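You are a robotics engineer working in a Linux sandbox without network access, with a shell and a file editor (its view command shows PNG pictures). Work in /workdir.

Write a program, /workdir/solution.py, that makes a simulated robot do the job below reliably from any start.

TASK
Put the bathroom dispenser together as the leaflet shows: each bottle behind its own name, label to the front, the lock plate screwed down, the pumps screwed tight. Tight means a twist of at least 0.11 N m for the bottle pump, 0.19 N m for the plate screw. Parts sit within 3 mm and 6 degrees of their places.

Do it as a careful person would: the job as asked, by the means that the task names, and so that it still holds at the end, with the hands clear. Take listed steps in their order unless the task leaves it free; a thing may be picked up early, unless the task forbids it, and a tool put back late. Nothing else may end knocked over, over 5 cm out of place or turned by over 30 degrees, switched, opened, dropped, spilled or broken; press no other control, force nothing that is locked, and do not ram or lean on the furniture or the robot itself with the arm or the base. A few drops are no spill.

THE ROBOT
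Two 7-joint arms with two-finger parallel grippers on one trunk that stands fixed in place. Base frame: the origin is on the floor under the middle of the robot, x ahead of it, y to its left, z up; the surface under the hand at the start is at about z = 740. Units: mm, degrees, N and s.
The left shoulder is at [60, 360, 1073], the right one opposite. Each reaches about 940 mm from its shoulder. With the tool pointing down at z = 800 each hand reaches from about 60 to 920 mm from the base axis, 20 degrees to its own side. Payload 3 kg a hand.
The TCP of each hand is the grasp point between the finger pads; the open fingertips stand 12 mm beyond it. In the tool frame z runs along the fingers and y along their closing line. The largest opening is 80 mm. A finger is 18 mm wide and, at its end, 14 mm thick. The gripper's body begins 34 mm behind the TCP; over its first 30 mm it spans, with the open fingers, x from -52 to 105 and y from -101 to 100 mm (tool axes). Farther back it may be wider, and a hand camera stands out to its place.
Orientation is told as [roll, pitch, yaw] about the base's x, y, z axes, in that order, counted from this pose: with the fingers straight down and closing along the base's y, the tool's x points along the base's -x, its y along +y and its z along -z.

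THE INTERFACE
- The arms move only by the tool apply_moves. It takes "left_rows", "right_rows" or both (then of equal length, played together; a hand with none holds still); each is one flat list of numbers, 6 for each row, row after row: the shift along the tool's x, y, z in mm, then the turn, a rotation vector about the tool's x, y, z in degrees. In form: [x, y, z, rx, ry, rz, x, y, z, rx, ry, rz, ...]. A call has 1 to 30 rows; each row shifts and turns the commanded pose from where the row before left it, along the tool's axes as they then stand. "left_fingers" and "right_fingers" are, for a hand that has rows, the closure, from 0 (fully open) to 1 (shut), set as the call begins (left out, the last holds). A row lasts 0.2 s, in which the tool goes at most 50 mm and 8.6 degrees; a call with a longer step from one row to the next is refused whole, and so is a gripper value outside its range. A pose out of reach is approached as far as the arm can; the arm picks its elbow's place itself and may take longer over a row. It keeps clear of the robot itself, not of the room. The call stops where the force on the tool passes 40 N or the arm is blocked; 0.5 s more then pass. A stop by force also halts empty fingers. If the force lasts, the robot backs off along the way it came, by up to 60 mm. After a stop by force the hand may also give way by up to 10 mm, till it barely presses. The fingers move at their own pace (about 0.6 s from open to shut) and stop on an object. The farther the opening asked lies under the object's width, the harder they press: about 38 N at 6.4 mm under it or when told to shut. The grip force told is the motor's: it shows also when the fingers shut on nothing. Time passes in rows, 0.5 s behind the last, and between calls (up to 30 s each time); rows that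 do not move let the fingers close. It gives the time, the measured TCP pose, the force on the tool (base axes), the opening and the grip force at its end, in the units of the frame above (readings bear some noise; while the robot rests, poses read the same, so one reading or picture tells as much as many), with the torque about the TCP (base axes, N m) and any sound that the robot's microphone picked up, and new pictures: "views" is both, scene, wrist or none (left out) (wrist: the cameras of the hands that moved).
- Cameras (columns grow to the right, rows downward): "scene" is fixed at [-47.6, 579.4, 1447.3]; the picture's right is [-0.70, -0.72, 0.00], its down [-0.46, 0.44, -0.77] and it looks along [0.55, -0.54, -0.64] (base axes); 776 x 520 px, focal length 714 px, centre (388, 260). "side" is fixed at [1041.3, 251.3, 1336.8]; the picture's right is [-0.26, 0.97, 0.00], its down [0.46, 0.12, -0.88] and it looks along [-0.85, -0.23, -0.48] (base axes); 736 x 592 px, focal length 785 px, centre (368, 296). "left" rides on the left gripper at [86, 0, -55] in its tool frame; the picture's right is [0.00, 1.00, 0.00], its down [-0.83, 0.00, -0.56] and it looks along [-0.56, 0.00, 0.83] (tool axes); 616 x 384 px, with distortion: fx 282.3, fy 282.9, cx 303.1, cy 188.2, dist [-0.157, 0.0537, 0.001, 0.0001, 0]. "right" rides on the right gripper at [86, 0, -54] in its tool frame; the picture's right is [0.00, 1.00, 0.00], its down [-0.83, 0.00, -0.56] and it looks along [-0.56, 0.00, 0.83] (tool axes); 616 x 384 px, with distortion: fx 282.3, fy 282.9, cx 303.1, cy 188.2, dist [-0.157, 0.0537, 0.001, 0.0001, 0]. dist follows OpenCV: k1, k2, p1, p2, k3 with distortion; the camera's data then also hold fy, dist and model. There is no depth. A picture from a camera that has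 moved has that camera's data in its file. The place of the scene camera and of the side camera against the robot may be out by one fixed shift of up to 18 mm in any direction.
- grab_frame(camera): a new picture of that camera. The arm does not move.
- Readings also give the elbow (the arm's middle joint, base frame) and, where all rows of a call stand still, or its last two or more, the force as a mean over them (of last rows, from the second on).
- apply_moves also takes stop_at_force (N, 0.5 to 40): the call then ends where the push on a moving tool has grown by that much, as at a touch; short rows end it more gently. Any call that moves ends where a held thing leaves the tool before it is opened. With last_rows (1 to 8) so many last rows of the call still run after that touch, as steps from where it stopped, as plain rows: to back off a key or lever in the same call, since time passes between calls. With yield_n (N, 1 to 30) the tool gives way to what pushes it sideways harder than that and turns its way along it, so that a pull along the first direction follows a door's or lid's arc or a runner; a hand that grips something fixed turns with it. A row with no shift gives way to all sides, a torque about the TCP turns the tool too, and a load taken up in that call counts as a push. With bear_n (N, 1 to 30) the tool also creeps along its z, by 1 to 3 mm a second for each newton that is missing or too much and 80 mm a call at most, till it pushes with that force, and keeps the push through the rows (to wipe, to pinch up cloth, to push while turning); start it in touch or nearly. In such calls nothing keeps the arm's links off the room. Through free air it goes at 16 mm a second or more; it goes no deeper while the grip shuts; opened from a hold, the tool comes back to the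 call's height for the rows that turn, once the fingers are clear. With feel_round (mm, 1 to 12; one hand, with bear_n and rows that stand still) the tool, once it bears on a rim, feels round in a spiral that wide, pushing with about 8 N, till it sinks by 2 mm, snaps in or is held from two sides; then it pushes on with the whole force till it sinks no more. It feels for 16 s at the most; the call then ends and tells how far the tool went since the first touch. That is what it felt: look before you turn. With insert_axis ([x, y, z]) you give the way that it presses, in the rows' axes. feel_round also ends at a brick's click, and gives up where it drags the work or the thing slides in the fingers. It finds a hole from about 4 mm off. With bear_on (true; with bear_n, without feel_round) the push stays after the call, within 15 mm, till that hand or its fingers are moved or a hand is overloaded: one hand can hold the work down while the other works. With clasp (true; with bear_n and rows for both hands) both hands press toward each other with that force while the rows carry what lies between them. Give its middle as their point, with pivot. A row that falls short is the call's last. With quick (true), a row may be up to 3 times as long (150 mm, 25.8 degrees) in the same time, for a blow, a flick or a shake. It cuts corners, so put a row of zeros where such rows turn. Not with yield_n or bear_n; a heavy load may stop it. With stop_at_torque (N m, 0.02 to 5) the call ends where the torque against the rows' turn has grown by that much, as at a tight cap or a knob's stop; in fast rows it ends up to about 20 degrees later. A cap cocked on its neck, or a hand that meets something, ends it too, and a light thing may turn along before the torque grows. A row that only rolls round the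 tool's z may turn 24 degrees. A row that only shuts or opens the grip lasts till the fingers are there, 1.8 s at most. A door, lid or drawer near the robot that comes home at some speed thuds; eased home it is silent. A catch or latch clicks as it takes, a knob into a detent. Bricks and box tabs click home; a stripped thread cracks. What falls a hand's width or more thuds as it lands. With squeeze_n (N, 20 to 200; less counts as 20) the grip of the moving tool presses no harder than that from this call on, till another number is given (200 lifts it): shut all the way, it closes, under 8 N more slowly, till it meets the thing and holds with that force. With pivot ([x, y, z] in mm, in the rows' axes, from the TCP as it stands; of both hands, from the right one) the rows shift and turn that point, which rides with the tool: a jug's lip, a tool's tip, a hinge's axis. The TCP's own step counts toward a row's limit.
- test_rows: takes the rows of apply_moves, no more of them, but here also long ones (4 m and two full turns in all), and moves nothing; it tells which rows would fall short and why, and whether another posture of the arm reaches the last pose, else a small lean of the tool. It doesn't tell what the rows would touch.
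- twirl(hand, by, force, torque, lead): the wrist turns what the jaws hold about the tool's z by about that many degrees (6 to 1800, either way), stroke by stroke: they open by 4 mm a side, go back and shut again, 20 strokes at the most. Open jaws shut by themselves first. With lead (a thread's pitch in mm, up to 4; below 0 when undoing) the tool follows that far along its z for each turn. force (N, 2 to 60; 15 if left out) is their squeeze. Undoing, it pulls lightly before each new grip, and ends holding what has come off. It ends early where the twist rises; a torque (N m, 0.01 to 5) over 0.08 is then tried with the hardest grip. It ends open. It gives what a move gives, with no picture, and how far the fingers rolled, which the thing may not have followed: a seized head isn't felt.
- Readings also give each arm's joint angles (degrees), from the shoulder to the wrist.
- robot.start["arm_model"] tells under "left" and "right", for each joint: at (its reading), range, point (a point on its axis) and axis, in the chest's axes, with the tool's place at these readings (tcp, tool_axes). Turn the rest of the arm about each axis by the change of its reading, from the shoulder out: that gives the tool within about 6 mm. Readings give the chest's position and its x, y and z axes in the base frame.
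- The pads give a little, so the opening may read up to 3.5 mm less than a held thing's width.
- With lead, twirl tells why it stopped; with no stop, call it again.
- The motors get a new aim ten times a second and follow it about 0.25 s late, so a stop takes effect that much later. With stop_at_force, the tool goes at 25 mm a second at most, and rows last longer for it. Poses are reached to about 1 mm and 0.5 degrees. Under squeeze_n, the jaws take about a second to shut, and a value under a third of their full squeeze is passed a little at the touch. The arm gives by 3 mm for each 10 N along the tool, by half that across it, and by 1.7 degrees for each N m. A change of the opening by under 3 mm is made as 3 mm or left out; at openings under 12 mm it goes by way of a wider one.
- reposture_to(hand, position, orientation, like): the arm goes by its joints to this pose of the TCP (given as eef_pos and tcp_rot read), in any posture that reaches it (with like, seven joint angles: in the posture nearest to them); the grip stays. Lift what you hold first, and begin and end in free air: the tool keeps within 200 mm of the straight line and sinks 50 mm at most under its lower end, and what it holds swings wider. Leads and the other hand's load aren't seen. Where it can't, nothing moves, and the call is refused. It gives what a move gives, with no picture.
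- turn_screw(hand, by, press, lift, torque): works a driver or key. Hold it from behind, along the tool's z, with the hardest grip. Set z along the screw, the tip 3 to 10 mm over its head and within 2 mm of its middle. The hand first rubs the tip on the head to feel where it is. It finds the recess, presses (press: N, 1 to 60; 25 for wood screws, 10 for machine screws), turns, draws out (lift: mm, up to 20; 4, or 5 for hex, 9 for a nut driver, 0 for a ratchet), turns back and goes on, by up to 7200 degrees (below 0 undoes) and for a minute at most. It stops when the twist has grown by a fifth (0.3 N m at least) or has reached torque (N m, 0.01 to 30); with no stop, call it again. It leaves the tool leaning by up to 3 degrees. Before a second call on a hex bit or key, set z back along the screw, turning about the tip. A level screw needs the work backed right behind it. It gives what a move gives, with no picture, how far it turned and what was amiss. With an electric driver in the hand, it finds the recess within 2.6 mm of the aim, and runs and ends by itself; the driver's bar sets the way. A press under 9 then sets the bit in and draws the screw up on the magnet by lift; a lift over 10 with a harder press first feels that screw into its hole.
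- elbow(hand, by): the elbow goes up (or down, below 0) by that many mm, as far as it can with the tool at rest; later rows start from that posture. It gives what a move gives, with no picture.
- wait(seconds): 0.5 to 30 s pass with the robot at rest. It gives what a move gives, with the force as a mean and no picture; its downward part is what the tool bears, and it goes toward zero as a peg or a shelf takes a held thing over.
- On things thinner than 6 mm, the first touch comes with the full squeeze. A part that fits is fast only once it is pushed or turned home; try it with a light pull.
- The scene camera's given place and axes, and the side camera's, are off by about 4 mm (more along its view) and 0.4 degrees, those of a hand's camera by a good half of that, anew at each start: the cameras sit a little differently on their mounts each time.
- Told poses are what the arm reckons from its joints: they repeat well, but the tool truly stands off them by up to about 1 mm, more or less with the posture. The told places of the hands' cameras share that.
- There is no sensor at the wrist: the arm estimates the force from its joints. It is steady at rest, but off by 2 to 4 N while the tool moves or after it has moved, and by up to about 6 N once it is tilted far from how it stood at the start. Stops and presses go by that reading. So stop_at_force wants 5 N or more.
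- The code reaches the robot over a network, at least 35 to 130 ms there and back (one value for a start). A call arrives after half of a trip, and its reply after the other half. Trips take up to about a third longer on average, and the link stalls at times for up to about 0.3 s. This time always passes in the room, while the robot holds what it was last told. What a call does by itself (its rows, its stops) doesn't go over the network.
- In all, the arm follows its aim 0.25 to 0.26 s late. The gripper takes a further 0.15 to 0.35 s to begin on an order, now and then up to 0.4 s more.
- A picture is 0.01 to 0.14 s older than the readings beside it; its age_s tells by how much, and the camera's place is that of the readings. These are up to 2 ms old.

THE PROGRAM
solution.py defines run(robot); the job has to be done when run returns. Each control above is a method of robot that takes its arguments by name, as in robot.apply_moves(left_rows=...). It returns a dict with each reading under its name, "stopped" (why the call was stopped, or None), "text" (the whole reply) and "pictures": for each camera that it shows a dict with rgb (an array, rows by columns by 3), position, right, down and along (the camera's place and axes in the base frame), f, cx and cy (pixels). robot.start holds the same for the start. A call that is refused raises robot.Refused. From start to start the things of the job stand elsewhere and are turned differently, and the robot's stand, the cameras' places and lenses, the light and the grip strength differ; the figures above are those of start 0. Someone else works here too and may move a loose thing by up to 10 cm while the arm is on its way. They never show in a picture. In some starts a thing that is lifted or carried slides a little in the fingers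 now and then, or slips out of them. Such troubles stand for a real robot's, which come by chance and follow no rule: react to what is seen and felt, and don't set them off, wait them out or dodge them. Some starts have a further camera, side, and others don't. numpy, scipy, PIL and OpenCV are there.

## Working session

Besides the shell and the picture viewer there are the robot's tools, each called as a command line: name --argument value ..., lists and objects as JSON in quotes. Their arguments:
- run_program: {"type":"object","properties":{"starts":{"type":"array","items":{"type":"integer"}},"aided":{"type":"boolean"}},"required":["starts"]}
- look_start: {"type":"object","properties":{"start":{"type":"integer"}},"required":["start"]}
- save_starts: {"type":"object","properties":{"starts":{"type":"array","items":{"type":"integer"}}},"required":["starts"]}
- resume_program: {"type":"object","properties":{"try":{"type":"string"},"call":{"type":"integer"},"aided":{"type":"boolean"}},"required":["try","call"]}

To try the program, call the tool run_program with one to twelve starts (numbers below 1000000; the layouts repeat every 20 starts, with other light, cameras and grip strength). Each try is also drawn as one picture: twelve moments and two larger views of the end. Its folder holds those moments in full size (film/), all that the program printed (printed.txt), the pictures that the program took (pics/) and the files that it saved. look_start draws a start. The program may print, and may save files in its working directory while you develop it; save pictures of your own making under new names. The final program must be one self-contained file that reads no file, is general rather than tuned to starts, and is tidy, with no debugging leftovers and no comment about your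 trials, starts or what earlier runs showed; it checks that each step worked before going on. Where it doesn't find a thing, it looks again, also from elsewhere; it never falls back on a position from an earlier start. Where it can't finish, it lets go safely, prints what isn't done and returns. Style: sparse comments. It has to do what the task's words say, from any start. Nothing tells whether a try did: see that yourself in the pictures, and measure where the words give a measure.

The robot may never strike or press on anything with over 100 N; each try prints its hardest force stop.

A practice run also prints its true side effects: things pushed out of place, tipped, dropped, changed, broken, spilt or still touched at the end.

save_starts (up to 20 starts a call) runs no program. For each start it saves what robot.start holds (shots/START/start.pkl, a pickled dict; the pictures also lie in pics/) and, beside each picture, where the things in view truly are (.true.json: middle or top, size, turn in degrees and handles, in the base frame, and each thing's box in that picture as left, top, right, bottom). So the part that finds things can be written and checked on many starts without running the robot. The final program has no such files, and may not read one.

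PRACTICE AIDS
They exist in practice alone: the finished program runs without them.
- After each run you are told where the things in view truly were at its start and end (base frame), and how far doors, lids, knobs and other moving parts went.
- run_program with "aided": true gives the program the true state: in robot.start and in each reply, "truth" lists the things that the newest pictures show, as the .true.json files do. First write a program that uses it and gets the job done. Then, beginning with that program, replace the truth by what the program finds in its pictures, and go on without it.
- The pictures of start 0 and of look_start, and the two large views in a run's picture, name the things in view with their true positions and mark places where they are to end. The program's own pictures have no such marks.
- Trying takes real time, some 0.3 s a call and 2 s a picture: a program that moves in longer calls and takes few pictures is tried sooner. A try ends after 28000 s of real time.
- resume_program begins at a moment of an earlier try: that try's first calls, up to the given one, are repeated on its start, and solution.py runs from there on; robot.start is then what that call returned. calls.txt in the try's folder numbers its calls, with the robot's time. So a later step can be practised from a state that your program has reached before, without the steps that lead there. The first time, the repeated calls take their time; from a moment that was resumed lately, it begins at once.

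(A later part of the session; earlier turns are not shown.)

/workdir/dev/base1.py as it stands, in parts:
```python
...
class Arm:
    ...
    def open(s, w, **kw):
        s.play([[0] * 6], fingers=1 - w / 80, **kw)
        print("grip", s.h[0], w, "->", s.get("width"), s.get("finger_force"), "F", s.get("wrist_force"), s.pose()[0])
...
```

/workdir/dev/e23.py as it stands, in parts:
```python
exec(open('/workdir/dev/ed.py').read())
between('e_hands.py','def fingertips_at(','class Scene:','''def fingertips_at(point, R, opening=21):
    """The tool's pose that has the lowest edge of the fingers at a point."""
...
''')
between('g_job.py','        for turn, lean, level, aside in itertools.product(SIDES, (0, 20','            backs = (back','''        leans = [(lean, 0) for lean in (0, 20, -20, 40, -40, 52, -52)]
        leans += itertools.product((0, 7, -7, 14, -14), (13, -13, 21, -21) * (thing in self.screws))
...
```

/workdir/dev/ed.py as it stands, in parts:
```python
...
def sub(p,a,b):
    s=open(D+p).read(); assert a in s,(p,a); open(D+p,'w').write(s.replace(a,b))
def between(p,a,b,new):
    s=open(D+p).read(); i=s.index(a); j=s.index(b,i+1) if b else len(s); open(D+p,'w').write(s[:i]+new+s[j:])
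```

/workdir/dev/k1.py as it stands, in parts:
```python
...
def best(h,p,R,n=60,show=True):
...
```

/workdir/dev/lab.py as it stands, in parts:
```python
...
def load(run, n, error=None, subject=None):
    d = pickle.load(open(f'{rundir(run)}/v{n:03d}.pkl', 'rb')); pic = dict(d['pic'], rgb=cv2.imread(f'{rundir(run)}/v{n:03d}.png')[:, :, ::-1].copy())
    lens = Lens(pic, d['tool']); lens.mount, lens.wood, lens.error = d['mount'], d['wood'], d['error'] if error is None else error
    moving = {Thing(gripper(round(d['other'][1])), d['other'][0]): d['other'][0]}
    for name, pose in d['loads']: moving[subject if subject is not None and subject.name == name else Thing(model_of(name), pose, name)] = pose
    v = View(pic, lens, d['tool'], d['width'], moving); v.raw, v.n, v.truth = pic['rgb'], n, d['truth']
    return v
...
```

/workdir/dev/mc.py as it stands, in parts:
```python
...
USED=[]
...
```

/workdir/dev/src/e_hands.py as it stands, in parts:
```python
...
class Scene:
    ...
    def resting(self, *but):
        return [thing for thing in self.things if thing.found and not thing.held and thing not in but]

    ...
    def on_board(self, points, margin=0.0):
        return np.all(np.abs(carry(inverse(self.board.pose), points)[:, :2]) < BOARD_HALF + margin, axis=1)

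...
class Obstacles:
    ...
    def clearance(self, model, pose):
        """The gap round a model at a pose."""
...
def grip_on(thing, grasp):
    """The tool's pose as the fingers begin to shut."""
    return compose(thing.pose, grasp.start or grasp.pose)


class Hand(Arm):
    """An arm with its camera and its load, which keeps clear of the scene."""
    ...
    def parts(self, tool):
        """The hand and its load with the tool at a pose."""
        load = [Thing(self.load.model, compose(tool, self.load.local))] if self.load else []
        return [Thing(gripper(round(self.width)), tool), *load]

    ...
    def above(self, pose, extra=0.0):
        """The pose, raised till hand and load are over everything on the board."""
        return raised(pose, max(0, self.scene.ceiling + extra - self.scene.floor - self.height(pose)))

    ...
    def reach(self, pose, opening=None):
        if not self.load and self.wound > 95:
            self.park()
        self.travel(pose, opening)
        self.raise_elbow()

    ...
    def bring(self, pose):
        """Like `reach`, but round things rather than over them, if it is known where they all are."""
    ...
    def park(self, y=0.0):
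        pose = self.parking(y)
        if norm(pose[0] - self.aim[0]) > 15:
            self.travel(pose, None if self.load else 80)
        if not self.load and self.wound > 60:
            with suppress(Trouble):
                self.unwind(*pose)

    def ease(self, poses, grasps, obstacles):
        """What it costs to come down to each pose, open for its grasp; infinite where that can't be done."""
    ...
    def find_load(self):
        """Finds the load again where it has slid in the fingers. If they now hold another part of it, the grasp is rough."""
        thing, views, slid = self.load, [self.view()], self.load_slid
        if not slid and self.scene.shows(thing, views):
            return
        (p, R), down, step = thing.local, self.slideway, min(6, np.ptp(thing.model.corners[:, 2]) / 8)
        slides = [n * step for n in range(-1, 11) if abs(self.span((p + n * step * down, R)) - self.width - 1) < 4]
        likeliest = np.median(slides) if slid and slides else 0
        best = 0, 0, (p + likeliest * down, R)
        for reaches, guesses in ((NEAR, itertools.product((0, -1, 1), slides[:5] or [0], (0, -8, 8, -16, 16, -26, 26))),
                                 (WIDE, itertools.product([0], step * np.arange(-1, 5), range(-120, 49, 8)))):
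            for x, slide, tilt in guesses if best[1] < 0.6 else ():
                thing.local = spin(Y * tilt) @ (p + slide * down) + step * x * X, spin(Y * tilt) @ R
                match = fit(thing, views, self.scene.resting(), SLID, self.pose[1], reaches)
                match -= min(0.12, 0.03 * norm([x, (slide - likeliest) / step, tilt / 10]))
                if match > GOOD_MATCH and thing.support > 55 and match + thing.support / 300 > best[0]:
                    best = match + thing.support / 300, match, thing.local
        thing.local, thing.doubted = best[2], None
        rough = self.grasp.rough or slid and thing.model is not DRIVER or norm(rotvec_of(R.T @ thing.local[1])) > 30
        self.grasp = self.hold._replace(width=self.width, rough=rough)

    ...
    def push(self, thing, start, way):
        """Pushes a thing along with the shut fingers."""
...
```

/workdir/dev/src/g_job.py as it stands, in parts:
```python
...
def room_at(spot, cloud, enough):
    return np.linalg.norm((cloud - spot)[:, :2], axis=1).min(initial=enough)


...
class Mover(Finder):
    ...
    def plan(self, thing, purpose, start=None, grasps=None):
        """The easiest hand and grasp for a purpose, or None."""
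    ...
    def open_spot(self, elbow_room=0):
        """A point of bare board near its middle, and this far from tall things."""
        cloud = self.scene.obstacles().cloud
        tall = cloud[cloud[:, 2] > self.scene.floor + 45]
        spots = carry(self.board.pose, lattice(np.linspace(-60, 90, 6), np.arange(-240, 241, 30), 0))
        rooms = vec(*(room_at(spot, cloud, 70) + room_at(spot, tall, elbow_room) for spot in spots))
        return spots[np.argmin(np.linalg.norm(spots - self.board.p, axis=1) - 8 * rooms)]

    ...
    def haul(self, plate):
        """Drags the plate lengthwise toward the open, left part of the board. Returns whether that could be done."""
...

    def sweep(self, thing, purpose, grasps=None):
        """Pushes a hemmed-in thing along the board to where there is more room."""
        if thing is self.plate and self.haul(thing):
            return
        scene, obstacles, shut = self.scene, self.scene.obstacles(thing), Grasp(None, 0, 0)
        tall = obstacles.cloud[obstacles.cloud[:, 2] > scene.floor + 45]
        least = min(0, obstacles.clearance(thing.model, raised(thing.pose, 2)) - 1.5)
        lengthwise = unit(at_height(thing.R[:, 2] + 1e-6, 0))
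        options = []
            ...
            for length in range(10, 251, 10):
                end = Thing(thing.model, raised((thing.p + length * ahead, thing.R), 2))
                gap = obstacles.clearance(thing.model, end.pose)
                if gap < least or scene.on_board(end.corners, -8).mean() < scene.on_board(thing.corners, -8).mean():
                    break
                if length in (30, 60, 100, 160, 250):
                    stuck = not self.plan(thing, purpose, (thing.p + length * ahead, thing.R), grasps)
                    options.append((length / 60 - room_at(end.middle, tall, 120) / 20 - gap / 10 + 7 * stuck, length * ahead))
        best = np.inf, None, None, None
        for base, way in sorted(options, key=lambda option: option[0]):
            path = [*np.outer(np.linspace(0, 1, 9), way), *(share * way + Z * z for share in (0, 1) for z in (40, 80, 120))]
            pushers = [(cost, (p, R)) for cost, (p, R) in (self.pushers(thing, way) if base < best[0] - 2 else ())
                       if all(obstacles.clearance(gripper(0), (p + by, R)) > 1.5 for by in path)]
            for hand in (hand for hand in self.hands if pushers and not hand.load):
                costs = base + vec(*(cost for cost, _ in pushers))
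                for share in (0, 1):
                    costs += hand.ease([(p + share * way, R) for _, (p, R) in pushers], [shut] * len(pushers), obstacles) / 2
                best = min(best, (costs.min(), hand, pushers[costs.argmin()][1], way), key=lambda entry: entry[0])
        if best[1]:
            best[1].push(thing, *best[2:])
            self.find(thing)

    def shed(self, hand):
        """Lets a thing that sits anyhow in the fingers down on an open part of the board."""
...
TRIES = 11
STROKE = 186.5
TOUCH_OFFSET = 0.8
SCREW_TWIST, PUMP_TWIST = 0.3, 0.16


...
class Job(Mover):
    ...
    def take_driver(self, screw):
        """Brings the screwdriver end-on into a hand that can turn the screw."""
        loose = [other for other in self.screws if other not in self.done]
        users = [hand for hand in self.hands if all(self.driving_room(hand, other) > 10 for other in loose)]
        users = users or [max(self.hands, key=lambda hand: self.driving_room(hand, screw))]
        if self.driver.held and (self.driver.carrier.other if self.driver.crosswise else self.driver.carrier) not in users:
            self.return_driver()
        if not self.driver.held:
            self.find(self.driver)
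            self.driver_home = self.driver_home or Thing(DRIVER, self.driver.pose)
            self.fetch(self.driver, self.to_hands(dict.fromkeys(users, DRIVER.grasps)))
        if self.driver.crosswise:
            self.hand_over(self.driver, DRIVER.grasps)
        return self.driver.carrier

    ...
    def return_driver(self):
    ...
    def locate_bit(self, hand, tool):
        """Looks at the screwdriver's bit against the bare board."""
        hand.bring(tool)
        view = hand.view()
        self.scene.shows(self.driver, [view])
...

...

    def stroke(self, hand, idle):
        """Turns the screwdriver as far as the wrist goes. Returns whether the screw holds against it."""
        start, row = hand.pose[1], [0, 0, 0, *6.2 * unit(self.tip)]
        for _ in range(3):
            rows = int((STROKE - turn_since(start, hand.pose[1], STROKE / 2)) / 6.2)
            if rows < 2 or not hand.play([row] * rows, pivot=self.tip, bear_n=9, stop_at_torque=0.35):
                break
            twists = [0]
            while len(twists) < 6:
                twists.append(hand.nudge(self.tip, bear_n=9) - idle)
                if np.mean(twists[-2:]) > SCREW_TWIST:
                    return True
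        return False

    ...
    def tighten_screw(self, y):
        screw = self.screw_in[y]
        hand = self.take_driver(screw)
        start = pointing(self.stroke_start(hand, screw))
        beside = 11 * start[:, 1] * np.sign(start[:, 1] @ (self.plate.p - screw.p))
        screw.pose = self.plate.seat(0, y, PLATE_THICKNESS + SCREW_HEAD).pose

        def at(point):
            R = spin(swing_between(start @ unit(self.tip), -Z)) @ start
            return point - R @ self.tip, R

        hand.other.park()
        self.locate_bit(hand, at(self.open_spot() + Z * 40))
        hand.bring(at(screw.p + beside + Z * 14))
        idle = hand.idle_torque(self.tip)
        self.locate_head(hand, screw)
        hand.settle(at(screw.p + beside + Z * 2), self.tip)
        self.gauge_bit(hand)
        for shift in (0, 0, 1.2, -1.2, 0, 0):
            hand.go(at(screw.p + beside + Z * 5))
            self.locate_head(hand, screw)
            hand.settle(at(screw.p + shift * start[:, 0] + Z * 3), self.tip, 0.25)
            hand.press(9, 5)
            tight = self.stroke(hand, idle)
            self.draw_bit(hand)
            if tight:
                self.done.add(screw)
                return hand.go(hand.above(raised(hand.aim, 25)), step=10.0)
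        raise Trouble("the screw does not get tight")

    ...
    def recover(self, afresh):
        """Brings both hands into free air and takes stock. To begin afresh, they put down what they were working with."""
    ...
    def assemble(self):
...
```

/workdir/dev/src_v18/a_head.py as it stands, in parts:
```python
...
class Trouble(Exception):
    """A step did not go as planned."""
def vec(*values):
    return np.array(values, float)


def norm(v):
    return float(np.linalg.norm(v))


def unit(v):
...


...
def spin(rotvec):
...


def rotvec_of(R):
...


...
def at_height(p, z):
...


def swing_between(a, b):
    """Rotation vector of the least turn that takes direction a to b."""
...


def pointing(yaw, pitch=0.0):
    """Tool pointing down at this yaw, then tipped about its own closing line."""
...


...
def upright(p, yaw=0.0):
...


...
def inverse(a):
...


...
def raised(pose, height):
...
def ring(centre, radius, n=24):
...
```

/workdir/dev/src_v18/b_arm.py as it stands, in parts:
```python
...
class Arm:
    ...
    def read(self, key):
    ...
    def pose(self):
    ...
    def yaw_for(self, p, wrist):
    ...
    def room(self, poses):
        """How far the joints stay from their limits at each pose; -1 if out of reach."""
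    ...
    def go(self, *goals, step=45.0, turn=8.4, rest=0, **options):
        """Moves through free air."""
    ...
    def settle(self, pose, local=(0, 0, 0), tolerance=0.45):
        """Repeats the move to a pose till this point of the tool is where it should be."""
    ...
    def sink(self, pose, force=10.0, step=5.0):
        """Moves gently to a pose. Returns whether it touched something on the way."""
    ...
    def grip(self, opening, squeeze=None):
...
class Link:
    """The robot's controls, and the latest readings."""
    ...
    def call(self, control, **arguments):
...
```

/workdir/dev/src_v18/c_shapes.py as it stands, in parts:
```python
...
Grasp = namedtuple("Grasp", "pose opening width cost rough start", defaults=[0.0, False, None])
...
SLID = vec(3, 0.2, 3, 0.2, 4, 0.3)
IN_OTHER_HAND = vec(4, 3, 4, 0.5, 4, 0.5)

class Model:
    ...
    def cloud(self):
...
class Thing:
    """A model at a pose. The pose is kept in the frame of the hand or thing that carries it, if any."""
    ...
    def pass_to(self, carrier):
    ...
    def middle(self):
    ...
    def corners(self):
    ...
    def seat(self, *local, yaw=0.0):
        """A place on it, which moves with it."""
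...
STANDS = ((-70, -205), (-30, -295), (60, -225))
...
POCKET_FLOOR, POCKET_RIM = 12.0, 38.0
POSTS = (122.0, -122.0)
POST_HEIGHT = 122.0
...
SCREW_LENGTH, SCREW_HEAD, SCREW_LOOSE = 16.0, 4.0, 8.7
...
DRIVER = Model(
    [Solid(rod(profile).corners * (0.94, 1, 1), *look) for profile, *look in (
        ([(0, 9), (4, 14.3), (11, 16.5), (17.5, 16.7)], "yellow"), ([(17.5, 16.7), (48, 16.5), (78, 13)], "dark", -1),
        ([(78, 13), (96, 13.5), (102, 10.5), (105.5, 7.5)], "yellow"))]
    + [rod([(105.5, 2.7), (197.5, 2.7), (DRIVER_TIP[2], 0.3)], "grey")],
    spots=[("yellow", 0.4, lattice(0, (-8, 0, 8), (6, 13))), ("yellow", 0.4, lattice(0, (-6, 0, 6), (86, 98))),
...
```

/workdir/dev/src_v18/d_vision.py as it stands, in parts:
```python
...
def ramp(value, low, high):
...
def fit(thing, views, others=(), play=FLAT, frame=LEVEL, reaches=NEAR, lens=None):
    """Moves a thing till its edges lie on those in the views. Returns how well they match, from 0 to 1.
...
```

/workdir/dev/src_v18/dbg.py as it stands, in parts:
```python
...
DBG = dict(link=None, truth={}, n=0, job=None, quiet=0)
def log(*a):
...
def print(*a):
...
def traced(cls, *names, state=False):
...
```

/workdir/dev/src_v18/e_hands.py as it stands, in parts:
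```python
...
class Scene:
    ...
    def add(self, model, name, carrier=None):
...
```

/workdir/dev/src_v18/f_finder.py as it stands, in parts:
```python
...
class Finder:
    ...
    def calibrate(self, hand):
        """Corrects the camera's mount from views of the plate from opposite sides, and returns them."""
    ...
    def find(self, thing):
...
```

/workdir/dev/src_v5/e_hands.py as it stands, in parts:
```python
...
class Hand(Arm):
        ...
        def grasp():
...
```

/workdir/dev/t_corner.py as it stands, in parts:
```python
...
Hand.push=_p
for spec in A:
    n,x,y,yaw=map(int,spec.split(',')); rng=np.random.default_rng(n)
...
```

```bash
cd /workdir/dev; cp src_v18/*.py src/; cat > e24.py <<'EOF'
exec(open('/workdir/dev/ed.py').read())
# a slid load
sub('c_shapes.py','''IN_OTHER_HAND =''','''DANGLING = vec(3, 1, 3, 4, 4, 0.3)
IN_OTHER_HAND =''')
sub('e_hands.py','''        best = 0, 0, (p + likeliest * down, R)
''','''        best, height = (0, 0, (p + likeliest * down, R)), thing.middle[2]
        play = DANGLING if slid and thing.model is DRIVER else SLID
''')
sub('e_hands.py','''                match = fit(thing, views, self.scene.resting(), SLID, self.pose[1], reaches)
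                match -= min(0.12, 0.03 * norm([x, (slide - likeliest) / step, tilt / 10]))
''','''                match = fit(thing, views, self.scene.resting(), play, self.pose[1], reaches)
                match -= min(0.12, 0.03 * norm([x, (slide - likeliest) / step, tilt / 10]))
                match -= ramp(thing.middle[2] - height, 15, 100)
''')
sub('g_job.py','''        if self.driver.held and (self.driver.carrier.other if self.driver.crosswise else self.driver.carrier) not in users:
            self.return_driver()
''','''        if self.driver.held:
            hand = self.driver.carrier
            if hand.other not in users if self.driver.crosswise else hand not in users or hand.width < FIRM_HOLD:
                self.return_driver()
''')
sub('g_job.py','''TOUCH_OFFSET = 0.8
''','''TOUCH_OFFSET = 0.8
FIRM_HOLD = 26.0
''')
# sweeping and raking
between('g_job.py','    def sweep(self, thing','        best = np.inf, None, None, None','''    def slides(self, thing, obstacles):
        """The ways in which a thing can be slid along, each with the gap that it has at the end."""
        scene, lengthwise = self.scene, unit(at_height(thing.R[:, 2] + 1e-6, 0))
        least = min(0, obstacles.clearance(thing.model, raised(thing.pose, 2)) - 1.5)
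        for ahead in (lengthwise, -lengthwise, *ring(0 * Z, 1, 16) @ self.holder.R.T):
            for length in range(10, 251, 10):
                end = Thing(thing.model, raised((thing.p + length * ahead, thing.R), 2))
                gap = obstacles.clearance(thing.model, end.pose)
                if gap < least or scene.on_board(end.corners, -8).mean() < scene.on_board(thing.corners, -8).mean():
                    break
                if length in (30, 60, 100, 160, 250):
                    yield length * ahead, gap

    def sweep(self, thing, purpose, grasps=None):
        """Pushes a hemmed-in thing along the board to where there is more room. Returns whether that could be done."""
        if thing is self.plate and self.haul(thing):
            return True
        obstacles, shut, options = self.scene.obstacles(thing), Grasp(None, 0, 0), []
        tall = obstacles.cloud[obstacles.cloud[:, 2] > self.scene.floor + 45]
        for way, gap in self.slides(thing, obstacles):
            stuck = not self.plan(thing, purpose, (thing.p + way, thing.R), grasps)
            options.append((norm(way) / 60 - room_at(thing.middle + way, tall, 120) / 20 - gap / 10 + 7 * stuck, way))
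''')
sub('g_job.py','''            best[1].push(thing, *best[2:])
            self.find(thing)
''','''            best[1].push(thing, *best[2:])
            self.find(thing)
        return bool(best[1])
''')
sub('g_job.py','''    def stroke(self, hand, idle):''','''    def bit_at(self, point, R, lean=(0, 0, 0)):
        """The tool's pose, near this orientation, that has the screwdriver's tip straight down at a point or leaning so."""
        R = spin(lean) @ spin(swing_between(R @ unit(self.tip), -Z)) @ R
        return point - R @ self.tip, R

    def rake(self, hand, screw, R):
        """Draws a lying screw by its neck toward the open board with the screwdriver's bit."""
        obstacles, goal = self.scene.obstacles(screw), self.open_spot(170)
        neck = at_height(screw.at(0, 0, -SCREW_HEAD - 2), screw.corners[:, 2].min() + 1)
        ways = sorted((way for way, _ in self.slides(screw, obstacles)), key=lambda way: norm(neck + way - goal))
        for way, back, lean in itertools.product(ways, (16, 11), (0 * Z, *ring(0 * Z, 7, 8), *ring(0 * Z, 13, 8))):
            points = np.linspace(neck - back * unit(way), neck + min(50, norm(way)) * unit(way), 8)
            tools = [self.bit_at(point, R, lean) for point in points]
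            passes = tools + [raised(tools[end], z) for end in (0, -1) for z in range(20, 141, 20)]
            if all(obstacles.clearance(part.model, part.pose) > 2 for tool in passes for part in hand.parts(tool)):
                break
        else:
            raise Trouble("not even the screwdriver gets at the screw")
        hand.other.park()
        hand.reach(hand.above(tools[0]))
        hand.sink(raised(tools[0], 14))
        hand.settle(raised(tools[0], 14), self.tip)
        if hand.sink(raised(tools[0], -6), 6, 1.5) and hand.pose[0][2] < tools[0][0][2] + 5:
            level = hand.pose[0][2] + 1 - tools[0][0][2]
            hand.go(raised(tools[0], level))
            hand.sink(raised(tools[-1], level), 12)
        hand.go(hand.above(hand.aim), step=15.0)
        screw.found = False
        self.find(screw)

    def sweep(self, thing, purpose, grasps=None):
        """A screw that the fingers can't push is raked out."""
        def in_reach():
            pinches, obstacles = self.scene.pinches(thing)[::2], self.scene.obstacles(thing)
            tools = [grip_on(thing, grasp) for grasp in pinches]
            return any(hand.ease(tools, pinches, obstacles).min() < 4 for hand in self.hands)

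        if not super().sweep(thing, purpose, grasps) and thing in self.screws:
            hand = self.take_driver(thing)
            R = pointing(hand.yaw_for(thing.p, hand.WRIST_MID) - STROKE * (hand is self.left) / 2)
            hand.other.park()
            self.locate_bit(hand, self.bit_at(self.open_spot() + Z * 40, R))
            for _ in range(8):
                self.rake(hand, thing, R)
                if in_reach():
                    break
            self.return_driver()

    def stroke(self, hand, idle):''')
sub('g_job.py','''        def at(point):
            R = spin(swing_between(start @ unit(self.tip), -Z)) @ start
            return point - R @ self.tip, R

''','''        at = partial(self.bit_at, R=start)
''')
sub('g_job.py','''SCREW_HEAD).pose

        at = partial''','''SCREW_HEAD).pose
        at = partial''')
EOF
python e24.py; grep -n "def yaw_for" -B16 -A6 src/b_arm.py; grep -n "WRIST_MID =" src/b_arm.py; grep -n "SCREW_HEAD =\|SCREW_HEAD," src/c_shapes.py | head -2; python t_drv.py
```

```text
59-    @property
60-    def pose(self):
61-        R = Rotation.from_euler("xyz", self.read("tcp_rot"), degrees=True).as_matrix() @ DOWN
62-        return vec(*self.read("eef_pos")), R
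63-
64-    @property
65-    def width(self):
66-        return self.read("width")
67-
68-    def bearing(self, p, R):
69-        return heading(p - WRIST_BACK * R[:, 2] - self.shoulder)
70-
71-    def wrist_angle(self, p, R, near=WRIST_MID):
72-        """Rough angle of the last joint at this pose, with the elbow up."""
73-        return near + wrap(self.side * (swing_twist(R)[1] - self.bearing(p, R)) - near)
74-
75:    def yaw_for(self, p, wrist):
76-        return heading(p - self.shoulder) + self.side * wrist
77-
78-    def seed(self, p, R):
79-        return [-self.side * self.bearing(p, R), 5, 0, 115, 0, 60, self.wrist_angle(p, R)]
80-
81-    def postures(self, poses):
46:    WRIST_MID = -45.0
335:SCREW_LENGTH, SCREW_HEAD, SCREW_LOOSE = 16.0, 4.0, 8.7
338:    [rod([(-SCREW_HEAD, 4.5), (-0.6, 4.5), (0, 4)], "steel"),
756_right 17 [ 6.79 -2.29  4.33] [ 7.46 -2.84  0.19] False 0.17 42.59271 0.5s
756_right 19 [ 6.77 -2.3   4.27] [ 7.42 -2.84  0.18] False 0.19 47.952263 0.5s
756_right 21 [ 6.82 -2.31  4.19] [ 7.45 -2.85  0.19] False 0.21 54.12113 0.5s
756_right 23 [ 6.82 -2.32  4.15] [ 7.42 -2.85  0.19] False 0.19 47.687683 0.5s
768_right 17 [ 5.98 -1.86  4.52] [ 7.1   2.12 -0.  ] False 0.27 86.090996 4.8s
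768_right 19 [ 5.97 -1.86  4.48] [ 7.09  2.12 -0.  ] False 0.27 86.07669 4.4s
768_right 21 [ 6.   -1.87  4.43] [7.09 2.12 0.  ] False 0.27 87.20777 4.3s
768_right 23 [ 6.04 -1.88  4.38] [7.09 2.11 0.  ] False 0.26 87.90556 4.6s
```

```bash
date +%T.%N; sleep 1
```

```text
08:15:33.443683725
```

```bash
cd /workdir/dev; python - <<'EOF'
exec(open('/workdir/dev/ed.py').read())
sub('g_job.py',' - STROKE * (hand is self.left) / 2)',')')
EOF
cat >> t_corner.py <<'EOF'
EOF
python - <<'EOF'
s=open('/workdir/dev/t_corner.py').read()
s=s.replace("for spec in A:","""_sink=Hand.sink
def _s(self,pose,force=10.0,step=5.0):
    if self.load and self.load.model is DRIVER and force==6: _sink(self,raised(pose,5),force,step); return True
    if self.load and self.load.model is DRIVER and force==12:
        way=at_height(pose[0]-self.aim[0],0); t.pose=(t.p+0.5*way,t.R); USED.append('rake%s%s z%s'%(self.name[0],way[:2].round(),pose[1][:,2].round(2)))
    return _sink(self,pose,force,step)
Hand.sink=_s
for spec in A:""")
open('/workdir/dev/t_corner.py','w').write(s)
EOF
(timeout 200 python t_corner.py 8,54,-157,80 17,40,-145,0 > /tmp/c1.txt 2>&1 &); timeout 200 python t_corner.py 4,70,-150,0 19,85,-170,90 > /tmp/c2.txt 2>&1; sleep 2; cat /tmp/c1.txt /tmp/c2.txt
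```

```text
src:234: UserWarning: Gimbal lock detected. Setting third angle to zero since it is not possible to uniquely determine all angles.
8,54,-157,80 ok [ 85. 122.] sw- raker[-61.  25.] z[-0. -0. -1.] raker[ 0. 66.] z[-0. -0. -1.] ga 25s  
17,40,-145,0 ok [ 85. 122.] sw- raker[-61.  25.] z[ 0.  0. -1.] ga 26s  
src:234: UserWarning: Gimbal lock detected. Setting third angle to zero since it is not possible to uniquely determine all angles.
4,70,-150,0 ok [ 85. 122.] sw- raker[-66.   0.] z[ 0.  0. -1.] raker[-61.  25.] z[ 0.  0. -1.] ga 24s  
19,85,-170,90 ok [ 85. 122.] sw- raker[-61.  25.] z[ 0.  0. -1.] raker[-61.  25.] z[ 0.  0. -1.] raker[ 0. 66.] z[ 0.  0. -1.] ga 27s  
```

```bash
cd /workdir/runs/077_start148; awk 'NR>1 && $2-p>14 {print prev; print $0} {p=$2; prev=$0}' calls.txt | head -8; head -3 calls.txt; cd /workdir/dev; sed -n 1,184p src/dbg.py | cut -c1-190
```

```text
389 668.1 s apply_moves
390 687.0 s apply_moves
403 704.3 s apply_moves
404 721.9 s apply_moves
417 737.0 s apply_moves
418 754.9 s apply_moves
431 769.8 s apply_moves
432 788.6 s apply_moves
1 2.0 s apply_moves
2 5.0 s apply_moves
3 8.7 s apply_moves


import pickle, builtins, time as _time, os, traceback
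np.set_printoptions(suppress=True, precision=1, linewidth=220)
_print = builtins.print
DBG = dict(link=None, truth={}, n=0, job=None, quiet=0)
def log(*a):
    with open("log.txt", "a") as f: _print("%4.0f" % DBG["t"] if "t" in DBG else "", *a, file=f)
def print(*a):
    log("PRINT", *a); _print(*a)
_call = Link.call
def _logged(self, control, **a):
    DBG["link"] = self; DBG["calls"] = DBG.get("calls", 0) + 1
    r = _call(self, control, **a); DBG["t"] = r["time"]
    for l in r["text"].split("\n"):
        if l and not l.startswith(("time", "left_", "right_", "chest", "left joints", "right joints", "stops so far")) and "picture" not in l: log("   >>", l[:130])
    if r.get("pictures") and r.get("truth"): DBG["truth"] = r["truth"]
    return r
Link.call = _logged
TNAME = {"board": "board", "holder": "holder", "lock plate": "lock plate", "screwdriver": "driver", "screw": "plate screw", "pump": "pump"}
def vs_truth(t):
    key = TNAME.get(t.name, t.name.split()[0])
    c = t.middle if t.name != "board" else t.p
    T = [q for q in DBG["truth"] if key in q["name"]]
    if not T: return ""
    q = min(T, key=lambda q: norm(vec(*q["centre"]) - c)); e = c - q["centre"]
    if t.name == "board": e[2] = 0
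    return "| err %5.1f %5.1f %5.1f tyaw %d tilt %d" % (*e, wrap(q["yaw"] + 90), q["tilt"])
def tilt_of(t): return np.degrees(np.arccos(np.clip(t.R[2, 2], -1, 1)))
_fit = fit
def fit(thing, views, *a, **k):
    p0, R0 = thing.pose
    m = _fit(thing, views, *a, **k)
    key = (id(thing), getattr(views[0], "n", 0)); prev = DBG.get("lastfit", (None, 0)); DBG["lastfit"] = key, max(m, prev[1]) if prev[0] == key else m
    if not thing.name or prev[0] == key and m <= prev[1] + 0.01: return m
    log("  fit %-10s m%.2f v%s" % (thing.name[:10], m, ",".join(str(getattr(v, "n", "?")) for v in views)), thing.p, "yaw %.1f tilt %.1f" % (heading(thing.R[:, 2]) if thing.lies else thing.y
    with open("fits.pkl", "ab") as f: pickle.dump(dict(views=[v.n for v in views], name=thing.name, before=(p0, R0), after=thing.pose, match=m, held=thing.carrier.name if thing.held else Non
        others=[(o.name, o.pose) for o in DBG["job"].scene.resting(thing)], truth=DBG["truth"]), f)
    return m
_fit_area = fit_area
def fit_area(thing, views, others):
    p0, R0 = thing.pose; m = _fit_area(thing, views, others)
    if m > 0.3 or thing.found: log("  area %-10s m%.2f v%s" % (thing.name[:10], m, ",".join(str(v.n) for v in views)), thing.p, "yaw %.0f tilt %.0f" % (heading(thing.R[:, 2]), tilt_of(thing)
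    with open("fits.pkl", "ab") as f: pickle.dump(dict(views=[v.n for v in views], name=thing.name, before=(p0, R0), after=thing.pose, match=m, held=None, error=views[0].lens.error, t=DBG.ge
        others=[(o.name, o.pose) for o in others], truth=DBG["truth"]), f)
    return m
_view = Hand.view
def _v(self):
    v = _view(self); DBG["n"] += 1; v.n = DBG["n"]; pic = dict(self.link.now["pictures"][self.name])
    cv2.imwrite("v%03d.png" % v.n, pic.pop("rgb")[:, :, ::-1])
    pickle.dump(dict(pic=pic, arm=self.name, tool=self.pose, width=self.width, mount=self.lens.mount, wood=self.lens.wood, error=self.lens.error, truth=self.link.now.get("truth"), other=(sel
        loads=[(h.load.name, h.load.pose) for h in (self, self.other) if h.load]), open("v%03d.pkl" % v.n, "wb"))
    log(" view", v.n, self.name, self.pose[0], self.read("tcp_rot"), "q", np.round(self.read("joint angles")).astype(int), "elb", np.round(self.read("elbow")).astype(int))
    return v
Hand.view = _v
def st(arm, tag=""):
    log(tag, arm.name[0], arm.pose[0], arm.read("tcp_rot"), "F", arm.read("wrist_force"), "Tz", arm.read("torque")[2], "w", arm.width)
def traced(cls, *names, state=False):
    for name in names:
        def wrap_(f, name=name):
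            def g(self, *a, **k):
                if not state: log("#", name, *[getattr(x, "name", "") for x in a], "call", DBG.get("calls"))
                r = f(self, *a, **k)
                if state: st(self, "  %s -> %s" % (name, np.round(r, 1) if isinstance(r, float) else r))
                return r
            return g
        if hasattr(cls, name): setattr(cls, name, wrap_(getattr(cls, name)))
_init = Finder.__init__
def _i(self, link):
    DBG["job"] = self; _init(self, link)
Finder.__init__ = _i
_faces = Finder.faces
def _f(self, b, views):
    r = _faces(self, b, views); log("  faces", b.name, "yaw %.0f" % b.yaw, {k: round(v, 2) for k, v in r.items()}, vs_truth(b)); return r
Finder.faces = _f
traced(Finder, "survey", "calibrate", "find", "spot", "read_label", "read_tags")
traced(Hand, "pick", "push", "hover", "withdraw", "find_load")
traced(Hand, "close_on", "lower", "is_caught", state=True)
traced(Arm, "sink", "settle", state=True)
traced(Mover, "hand_over", "set_down", "fetch", "shift", "sweep", "gather", "shed", "shed", "move_to", "put_aside")
traced(Job, "seat_bottle", "lay_plate", "lay_plate_aside", "take_driver", "return_driver", "start_screw", "true_plate", "run_down", "tighten_screw", "set_pump", "tighten_pump")
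def describe(thing, g):
    p, R = grip_on(thing, g); s = "yaw %.0f" % swing_twist(R)[1]
    if g.rough: s += " z%.0f lean%.0f open%.0f" % (g.pose[0][2], np.degrees(np.arcsin(-g.pose[1][2, 2])), g.opening)
    if g.start: s += " skew%.0f off%.0f" % (norm(rotvec_of(g.start[1] @ g.pose[1].T)), norm(g.start[0] - g.pose[0]))
    return s
_plan = Mover.plan
def _p(self, thing, *a, **k):
    t0 = _time.process_time(); r = _plan(self, thing, *a, **k)
    if len(a) > 1 or k: return r
    log("  plan", thing.name, r and ("%.2f" % r.cost, r.hand.name, describe(thing, r.grasp)), "%.1fs" % (_time.process_time() - t0)); return r
Mover.plan = _p

import io, base64
def _shared():
    d = {k: v for k, v in globals().items() if isinstance(v, (type, Model)) and getattr(v, "__module__", None) == Job.__module__ or isinstance(v, Model)}
    d.update({"B" + k: v for k, v in BOTTLES.items()}); return d
def checkpoint(job, name):
    log("=====", name, "call", DBG.get("calls"))
    ids = {id(v): k for k, v in _shared().items()}; link = job.left.link; ids[id(link.robot)] = "robot"; ids[id(link.now)] = "now"
    class P(pickle.Pickler):
        def persistent_id(self, o): return ids.get(id(o))
    with open("state%03d.pkl" % DBG.get("calls", 0), "wb") as f: P(f).dump((job, DBG["n"], DBG.get("calls", 0)))
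def restore(robot, blob):
    d = dict(_shared(), robot=robot, now=robot.start)
    class U(pickle.Unpickler):
        def persistent_load(self, k): return d[k]
    job, DBG["n"], DBG["calls"] = U(io.BytesIO(base64.b64decode(blob))).load(); DBG["job"] = job
    for t in job.scene.things: t.__dict__.setdefault("phantoms", []); t.__dict__.setdefault("support", 0)
    for h in job.hands: h.__dict__.setdefault("misses", []); h.__dict__.setdefault("strained", False)
    job.__dict__.setdefault("proud", {s: 0 for s in job.__dict__.get("snug", ())}); job.__dict__.setdefault("redone", Counter())
    if job.driver_home: job.driver_home.model = DRIVER
    return job
_pending = Job.pending
def _pe(self):
    for name, step in _pending(self):
        yield name, (lambda name=name, step=step: (checkpoint(self, name), _tb(step)()))
def _tb(f):
    def g(*a, **k):
        try: return f(*a, **k)
        except Trouble: raise
        except Exception:
            log("PRINT BUG", traceback.format_exc()); raise
    return g
Job.pending = _pe; Job.recover = _tb(Job.recover)
_grip = Arm.grip
def _gr(self, opening, squeeze=None):
    w = _grip(self, opening, squeeze)
    if opening == 0 and squeeze and squeeze != 20 or opening == 0 and squeeze and sys._getframe(1).f_code.co_name == "close_on": log("  shut w", w)
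    return w
import sys
Arm.grip = _gr
def after(cls, name, fn):
    f = getattr(cls, name)
    def g(self, *a, **k):
        r = f(self, *a, **k); fn(self, r, *a); return r
    setattr(cls, name, g)
after(Job, "feel_head", lambda j, r, h, s, y: log("proud %.1f" % r, vs_truth(s)))
after(Job, "turn_pump", lambda j, r, h, p, a: log("@ stroke", h.name[0], "%.0f left %.0f" % (a, j.to_turn[p]), r if r is None else "twist %.2f" % r))
after(Finder, "read_nozzle", lambda j, r, p: log("@ lag %.1f" % r, vs_truth(p)))
after(Job, "stroke", lambda j, r, h, idle: log("@ drive", h.name[0], r, "idle %.2f" % idle, vs_truth(min(j.screws, key=lambda s: norm(s.p - h.pose[0])))))
after(Arm, "nudge", lambda h, r, *a: log("@ nudge %.2f" % r))
_re = Arm.raise_elbow
def _r(self):
    n, q, e = DBG.get("calls"), self.read("joint angles"), self.read("elbow"); _re(self)
    if DBG.get("calls") != n: log("@ elbow", self.name, np.round(q), e[2], "->", np.round(self.read("joint angles")), self.read("elbow")[2])
Arm.raise_elbow = _r
_uw = Arm.unwind
def _u(self, *a):
    q = self.read("joint angles"); _uw(self, *a); log("@ unwind", self.name, np.round(q), "->", np.round(self.read("joint angles")), np.round(self.pose[0]))
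Arm.unwind = _u
after(Arm, "hoist", lambda h, r, *a: st(h, "hoist"))
_go = Arm.go
def _g(self, *goals, **k):
    if k.get("step") == 22.0: log("  low way", *[g[0] for g in goals])
    return _go(self, *goals, **k)
Arm.go = _g
STATE = None
def make_job(robot):
    return restore(robot, STATE) if STATE else Job(Link(robot))

# fault injection: DROPS = [(name, nth pick, travel mm)]
DROPS = []
_picks = Counter()
_close_on = Hand.close_on
def _co(self, thing, grasp):
    _close_on(self, thing, grasp)
    kind = thing.name.split()[-1]; _picks[kind] += 1
    DBG["drop" + self.name] = next((d for k, n, d in DROPS if k == kind and n == _picks[kind]), None)
Hand.close_on = _co
_play = Arm.play
def _pl(self, rows, opening=None, **options):
    left = DBG.get("drop" + self.name)
    if left is None or not self.load or options: return _play(self, rows, opening, **options)
    run = np.cumsum([norm(r[:3]) for r in rows])
    if run[-1] < left:
        DBG["drop" + self.name] = left - run[-1]; return _play(self, rows, opening, **options)
    k = int(np.searchsorted(run, left)); DBG["drop" + self.name] = None
    if k > 1: _play(self, rows[:k - 1], opening)
    log("INJECT drop", self.load.name, self.load.middle)
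    _play(self, (rows[max(k - 1, 0):] + [STILL] * 4)[:4], min(80, self.width + 14))
    _play(self, [STILL] * 4); _play(self, [STILL], 0); self.aim, self.aim_known = self.pose, False
    return "the held thing left the tool (injected)"
Arm.play = _pl
```

```bash
cd /workdir/dev; cat > r148.py <<'EOF'

traced(Job, "rake")
def run(robot):
    job = Job(Link(robot)); B = vec(478, -50, 750); H = job.holder
    job.board.pose = upright(B); H.pose = upright(B + (85, 0, 0))
    for b, y in zip(job.bottles, (70, 0, -70)):
        b.pose = H.seat(0, y, POCKET_FLOOR).pose; b.pass_to(H); job.pocket[b] = y; job.done.add(b)
    job.plate.pose = H.seat(0, 0, POST_HEIGHT).pose; job.plate.pass_to(H); job.done.add(job.plate); job.plate_aside = True
    job.driver.pose = (B + (-100, 42, 16.8), spin(Z * -90) @ spin(Y * 92.8))
    s, t = job.screws; y = min(POSTS)
    s.pose = job.plate.seat(0, y, 11).pose; s.pass_to(job.plate); job.screw_in[y] = s; job.proud[s] = 2
    t.pose = (vec(532, -207, 755), spin(Y * 78))
    for p, at in zip(job.pumps, STANDS): p.pose = upright(B + (*at, 113)); p.pass_to(job.board)
    for x in job.scene.things + [job.board]: x.found = True
    job.pumps[1].carrier = None; job.pumps[1].pose = (vec(458, -290, 766), spin(Z * 90) @ spin(Y * 90)); t.found = False
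    for hand in job.hands: hand.park()
    for hand in job.hands:
        try: job.calibrate(hand)
        except Trouble as e: print("calib", e)
        log("lens", hand.lens.error, job.scene.floor)
    job.find(H)
    pend = Job.pending
    Job.pending = lambda self: (e for e in itertools.islice(pend(self), 1) if "put in" in e[0])
    global TRIES; TRIES = 4
    job.assemble()
    print("screw in", list(job.screw_in))
    good = DRIVER.grasps
    DRIVER.grasps = [Grasp((Z * -6, g.pose[1]), 56, 24) for g in good]
    _c = Hand.close_on
    def c(self, thing, grasp):
        if thing is job.driver and not grasp.rough:
            w = self.grip(0, 60); log("stub width", w)
            g = good[0] if norm(good[0].pose[1] - grasp.pose[1]) < 0.1 else good[1]
            thing.carrier, thing.local = self, inverse(grasp.pose); self.load, self.grasp = thing, g._replace(width=w); DBG["g"] = g
        else: _c(self, thing, grasp)
    Hand.close_on = c
    try:
        hand = job.take_driver(s)
        Hand.close_on = _c; DRIVER.grasps = good
        hand.bring(job.bit_at(job.open_spot() + Z * 60, pointing(0)))
        job.driver.local = inverse(DBG["g"].pose); hand.grasp = hand.grasp._replace(width=30.5)
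        job.recover(False); log("local", job.driver.local[0], rotvec_of(job.driver.local[1]), hand.grasp.rough)
        hand = job.take_driver(s); log("width", hand.width)
    except Exception as e:
        print("stub test", e, traceback.format_exc()[-600:])
EOF
cd /workdir; dev/mk.sh dev/src/dbg.py dev/r148.py
```

```text
3128 solution.py
```

resume_program --try "077_start148" --call 389 --aided true

```text
start 148: the program crashed; ended at 668 s after 0 calls; force stops 0; side effects: none; picture: runs/078_start148/film.png
truly, at the start (base frame, mm): shampoo dispenser bottle middle [403.0, 250.0, 817.0], turned -90.0 degrees; shower gel dispenser bottle middle [548.0, 240.0, 817.0], turned -90.0 degrees; lotion dispenser bottle middle [468.0, 155.0, 817.0], turned -90.0 degrees; lock plate middle [458.0, -50.0, 764.0], turned -90.0 degrees; bottle pump middle [401.0, -255.0, 823.0], turned -90.0 degrees; bottle pump middle [458.0, -322.0, 764.0], turned -166.0 degrees; bottle pump middle [531.0, -275.0, 823.0], turned -90.0 degrees; plate screw middle [378.0, 95.0, 762.0], turned -90.0 degrees; plate screw middle [378.0, 35.0, 762.0], turned -90.0 degrees; dispenser holder middle [563.0, -50.0, 811.0], turned -90.0 degrees; dispenser leaflet middle [735.0, -50.0, 873.0], turned -90.0 degrees; dispenser job board middle [478.0, -50.0, 800.0], turned -90.0 degrees; cross screwdriver middle [378.0, -110.0, 765.0], turned -90.0 degrees
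truly, at the end (base frame, mm): shampoo dispenser bottle middle [563.0, 20.0, 829.0], turned -90.0 degrees; shower gel dispenser bottle middle [563.0, -50.0, 829.0], turned -90.0 degrees; lotion dispenser bottle middle [562.0, -121.0, 829.0], turned -90.0 degrees; lock plate middle [563.0, -50.0, 875.0], turned -90.0 degrees; bottle pump middle [401.0, -255.0, 823.0], turned -90.0 degrees; bottle pump middle [458.0, -322.0, 764.0], turned -166.0 degrees; bottle pump middle [531.0, -275.0, 823.0], turned -90.0 degrees; plate screw middle [563.0, -172.0, 875.0], turned -132.0 degrees; plate screw middle [532.0, -207.0, 753.0], turned -7.0 degrees; dispenser holder middle [563.0, -50.0, 811.0], turned -90.0 degrees; dispenser job board middle [478.0, -50.0, 800.0], turned -90.0 degrees; dispenser leaflet middle [735.0, -50.0, 873.0], turned -90.0 degrees; cross screwdriver middle [378.0, -110.0, 765.0], turned -90.0 degrees
Traceback (most recent call last):
  File "solution.py", line 3087, in run
    job = Job(Link(robot)); B = vec(478, -50, 750); H = job.holder
  File "solution.py", line 2318, in __init__
    super().__init__(link)
    ~~~~~~~~~~~~~~~~^^^^^^
  File "solution.py", line 2969, in _i
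    DBG["job"] = self; _init(self, link)
                       ~~~~~^^^^^^^^^^^^
  File "solution.py", line 1716, in __init__
    self.hands = self.right, self.left = Hand(link, "right", scene), Hand(link, "left", scene)
                                                                     ~~~~^^^^^^^^^^^^^^^^^^^^^
  File "solution.py", line 1276, in __init__
    self.lens = Lens(link.now["pictures"][name], self.pose)
                     ~~~~~~~~~~~~~~~~~~~~^^^^^^
KeyError: 'left'
```

```bash
cd /workdir/dev; python - <<'EOF'
s=open('/workdir/dev/r148.py').read()
s=s.replace("    job = Job(Link(robot)); B","    link = Link(robot); link.call('apply_moves', left_rows=[0.0] * 6, right_rows=[0.0] * 6, views='wrist')\n    job = Job(link); B")
open('/workdir/dev/r148.py','w').write(s)
EOF
sed -n 1,22p src/b_arm.py | head -30; grep -n "class Link" -A18 src/b_arm.py; cd /workdir; dev/mk.sh dev/src/dbg.py dev/r148.py
```

```text
# ---------------------------------------------------------------- motion

WRIST_BACK, WRIST_RADIUS = 207.0, 60.0


class Chain:
    """Kinematics of one arm, for many poses at once."""
    STRETCHED = 30.0

    def __init__(self, model, chest):
        self.at = np.radians(model["at"])
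        self.low, self.high = np.radians(model["range"]).T
        self.point = np.array(model["point"]) + chest
        self.axis = unit(np.array(model["axis"]))
        self.tcp = np.array(model["tcp"]) + chest
        self.tool = Rotation.from_matrix(np.array(model["tool_axes"]).T).as_matrix()

    def forward(self, q):
        R, t = np.tile(np.eye(3), (len(q), 1, 1)), np.zeros((len(q), 3))
        points, axes = [], []
219:class Link:
220-    """The robot's controls, and the latest readings."""
221-
222-    def __init__(self, robot):
223-        self.robot, self.now = robot, robot.start
224-
225-    def call(self, control, **arguments):
226-        try:
227-            self.now = getattr(self.robot, control)(**arguments)
228-        except self.robot.Refused as refusal:
229-            raise Trouble(f"{control} was refused: {refusal}")
230-        return self.now
3129 solution.py
```

resume_program --try "077_start148" --call 389 --aided true

```text
start 148: the program crashed; ended at 669 s after 1 calls; force stops 0; side effects: none; picture: runs/079_start148/film.png
truly, at the start (base frame, mm): shampoo dispenser bottle middle [403.0, 250.0, 817.0], turned -90.0 degrees; shower gel dispenser bottle middle [548.0, 240.0, 817.0], turned -90.0 degrees; lotion dispenser bottle middle [468.0, 155.0, 817.0], turned -90.0 degrees; lock plate middle [458.0, -50.0, 764.0], turned -90.0 degrees; bottle pump middle [401.0, -255.0, 823.0], turned -90.0 degrees; bottle pump middle [458.0, -322.0, 764.0], turned -166.0 degrees; bottle pump middle [531.0, -275.0, 823.0], turned -90.0 degrees; plate screw middle [378.0, 95.0, 762.0], turned -90.0 degrees; plate screw middle [378.0, 35.0, 762.0], turned -90.0 degrees; dispenser holder middle [563.0, -50.0, 811.0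], turned -90.0 degrees; dispenser leaflet middle [735.0, -50.0, 873.0], turned -90.0 degrees; dispenser job board middle [478.0, -50.0, 800.0], turned -90.0 degrees; cross screwdriver middle [378.0, -110.0, 765.0], turned -90.0 degrees
truly, at the end (base frame, mm): shampoo dispenser bottle middle [563.0, 20.0, 829.0], turned -90.0 degrees; shower gel dispenser bottle middle [563.0, -50.0, 829.0], turned -90.0 degrees; lotion dispenser bottle middle [562.0, -121.0, 829.0], turned -90.0 degrees; lock plate middle [563.0, -50.0, 875.0], turned -90.0 degrees; bottle pump middle [401.0, -255.0, 823.0], turned -90.0 degrees; bottle pump middle [458.0, -322.0, 764.0], turned -166.0 degrees; bottle pump middle [531.0, -275.0, 823.0], turned -90.0 degrees; plate screw middle [563.0, -172.0, 875.0], turned -132.0 degrees; plate screw middle [532.0, -207.0, 753.0], turned -7.0 degrees; dispenser holder middle [563.0, -50.0, 811.0], turned -90.0 degrees; dispenser job board middle [478.0, -50.0, 800.0], turned -90.0 degrees; dispenser leaflet middle [735.0, -50.0, 873.0], turned -90.0 degrees; cross screwdriver middle [378.0, -110.0, 765.0], turned -90.0 degrees
Traceback (most recent call last):
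  File "solution.py", line 3088, in run
    job = Job(link); B = vec(478, -50, 750); H = job.holder
  File "solution.py", line 2318, in __init__
    super().__init__(link)
    ~~~~~~~~~~~~~~~~^^^^^^
  File "solution.py", line 2969, in _i
    DBG["job"] = self; _init(self, link)
                       ~~~~~^^^^^^^^^^^^
  File "solution.py", line 1716, in __init__
    self.hands = self.right, self.left = Hand(link, "right", scene), Hand(link, "left", scene)
                                         ~~~~^^^^^^^^^^^^^^^^^^^^^^
  File "solution.py", line 1274, in __init__
    super().__init__(link, name)
    ~~~~~~~~~~~~~~~~^^^^^^^^^^^^
  File "solution.py", line 159, in __init__
    self.chain = Chain(link.now["arm_model"][name], vec(*link.now["chest position"]))
                       ~~~~~~~~^^^^^^^^^^^^^
KeyError: 'arm_model'
```

```bash
cd /workdir/dev; python - <<'EOF'
import pickle
st=pickle.load(open('/workdir/shots/8/start.pkl','rb'))
s=open('/workdir/dev/r148.py').read()
s=s.replace("    job = Job(link); B","    link.now = dict(link.now, arm_model=robot.start.get('arm_model') or ARM); link.now.setdefault('chest position', [0, 0, 1073])\n    job = Job(link); B")
s="\nARM = %r\n"%(st['arm_model'],)+s
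open('/workdir/dev/r148.py','w').write(s)
print(str(st['arm_model'])[:200])
EOF
cd /workdir; dev/mk.sh dev/src/dbg.py dev/r148.py
```

```text
{'left': {'at': [6.92, -3.51, 2.72, 116.14, 0.18, 67.36, 9.57], 'range': [[-164.0, 164.0], [-99.0, 99.0], [-164.0, 164.0], [6.0, 174.0], [-164.0, 164.0], [-33.0, 179.0], [-209.0, 119.0]], 'point': [[6
3132 solution.py
```

resume_program --try "077_start148" --call 389 --aided true

```text
start 148: the program ran to its end; ended at 1793 s after 441 calls; force stops 0; side effects: none; picture: runs/080_start148/film.png
truly, at the start (base frame, mm): shampoo dispenser bottle middle [403.0, 250.0, 817.0], turned -90.0 degrees; shower gel dispenser bottle middle [548.0, 240.0, 817.0], turned -90.0 degrees; lotion dispenser bottle middle [468.0, 155.0, 817.0], turned -90.0 degrees; lock plate middle [458.0, -50.0, 764.0], turned -90.0 degrees; bottle pump middle [401.0, -255.0, 823.0], turned -90.0 degrees; bottle pump middle [458.0, -322.0, 764.0], turned -166.0 degrees; bottle pump middle [531.0, -275.0, 823.0], turned -90.0 degrees; plate screw middle [378.0, 95.0, 762.0], turned -90.0 degrees; plate screw middle [378.0, 35.0, 762.0], turned -90.0 degrees; dispenser holder middle [563.0, -50.0, 811.0], turned -90.0 degrees; dispenser leaflet middle [735.0, -50.0, 873.0], turned -90.0 degrees; dispenser job board middle [478.0, -50.0, 800.0], turned -90.0 degrees; cross screwdriver middle [378.0, -110.0, 765.0], turned -90.0 degrees
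truly, at the end (base frame, mm): shampoo dispenser bottle middle [563.0, 20.0, 829.0], turned -90.0 degrees; shower gel dispenser bottle middle [563.0, -50.0, 829.0], turned -90.0 degrees; lotion dispenser bottle middle [562.0, -121.0, 829.0], turned -90.0 degrees; lock plate middle [563.0, -50.0, 875.0], turned -90.0 degrees; bottle pump middle [401.0, -255.0, 823.0], turned -90.0 degrees; bottle pump middle [445.0, -273.0, 764.0], turned -172.0 degrees; bottle pump middle [531.0, -275.0, 823.0], turned -90.0 degrees; plate screw middle [456.0, -141.0, 753.0], turned 66.0 degrees; cross screwdriver middle [404.0, 55.0, 770.0], turned -130.0 degrees; dispenser job board middle [478.0, -50.0, 800.0], turned -90.0 degrees; dispenser holder middle [563.0, -50.0, 811.0], turned -90.0 degrees; dispenser leaflet middle [735.0, -50.0, 873.0], turned -90.0 degrees
Could not put in the left screw: the screw is not where it was.
Could not put in the left screw: the screw was not gripped well.
Could not put in the left screw: the screw was not found.
Could not take stock: the left arm was stopped: out of reach.
Could not put in the left screw: the screw is not where it was.
screw in [-122.0]
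stub test the fingers met something on their way to the screwdriver Traceback (most recent call last):
  File "solution.py", line 3125, in run
    hand = job.take_driver(s)
  File "solution.py", line 2962, in g
    r = f(self, *a, **k)
  File "solution.py", line 2592, in take_driver
    self.hand_over(self.driver, DRIVER.grasps)
    ~~~~~~~~~~~~~~^^^^^^^^^^^^^^^^^^^^^^^^^^^^
  File "solution.py", line 2962, in g
    r = f(self, *a, **k)
  File "solution.py", line 2287, in hand_over
    raise Trouble(f"the fingers met something on their way to the {thing.name}")
<run_path>.Trouble: the fingers met something on their way to the screwdriver
```

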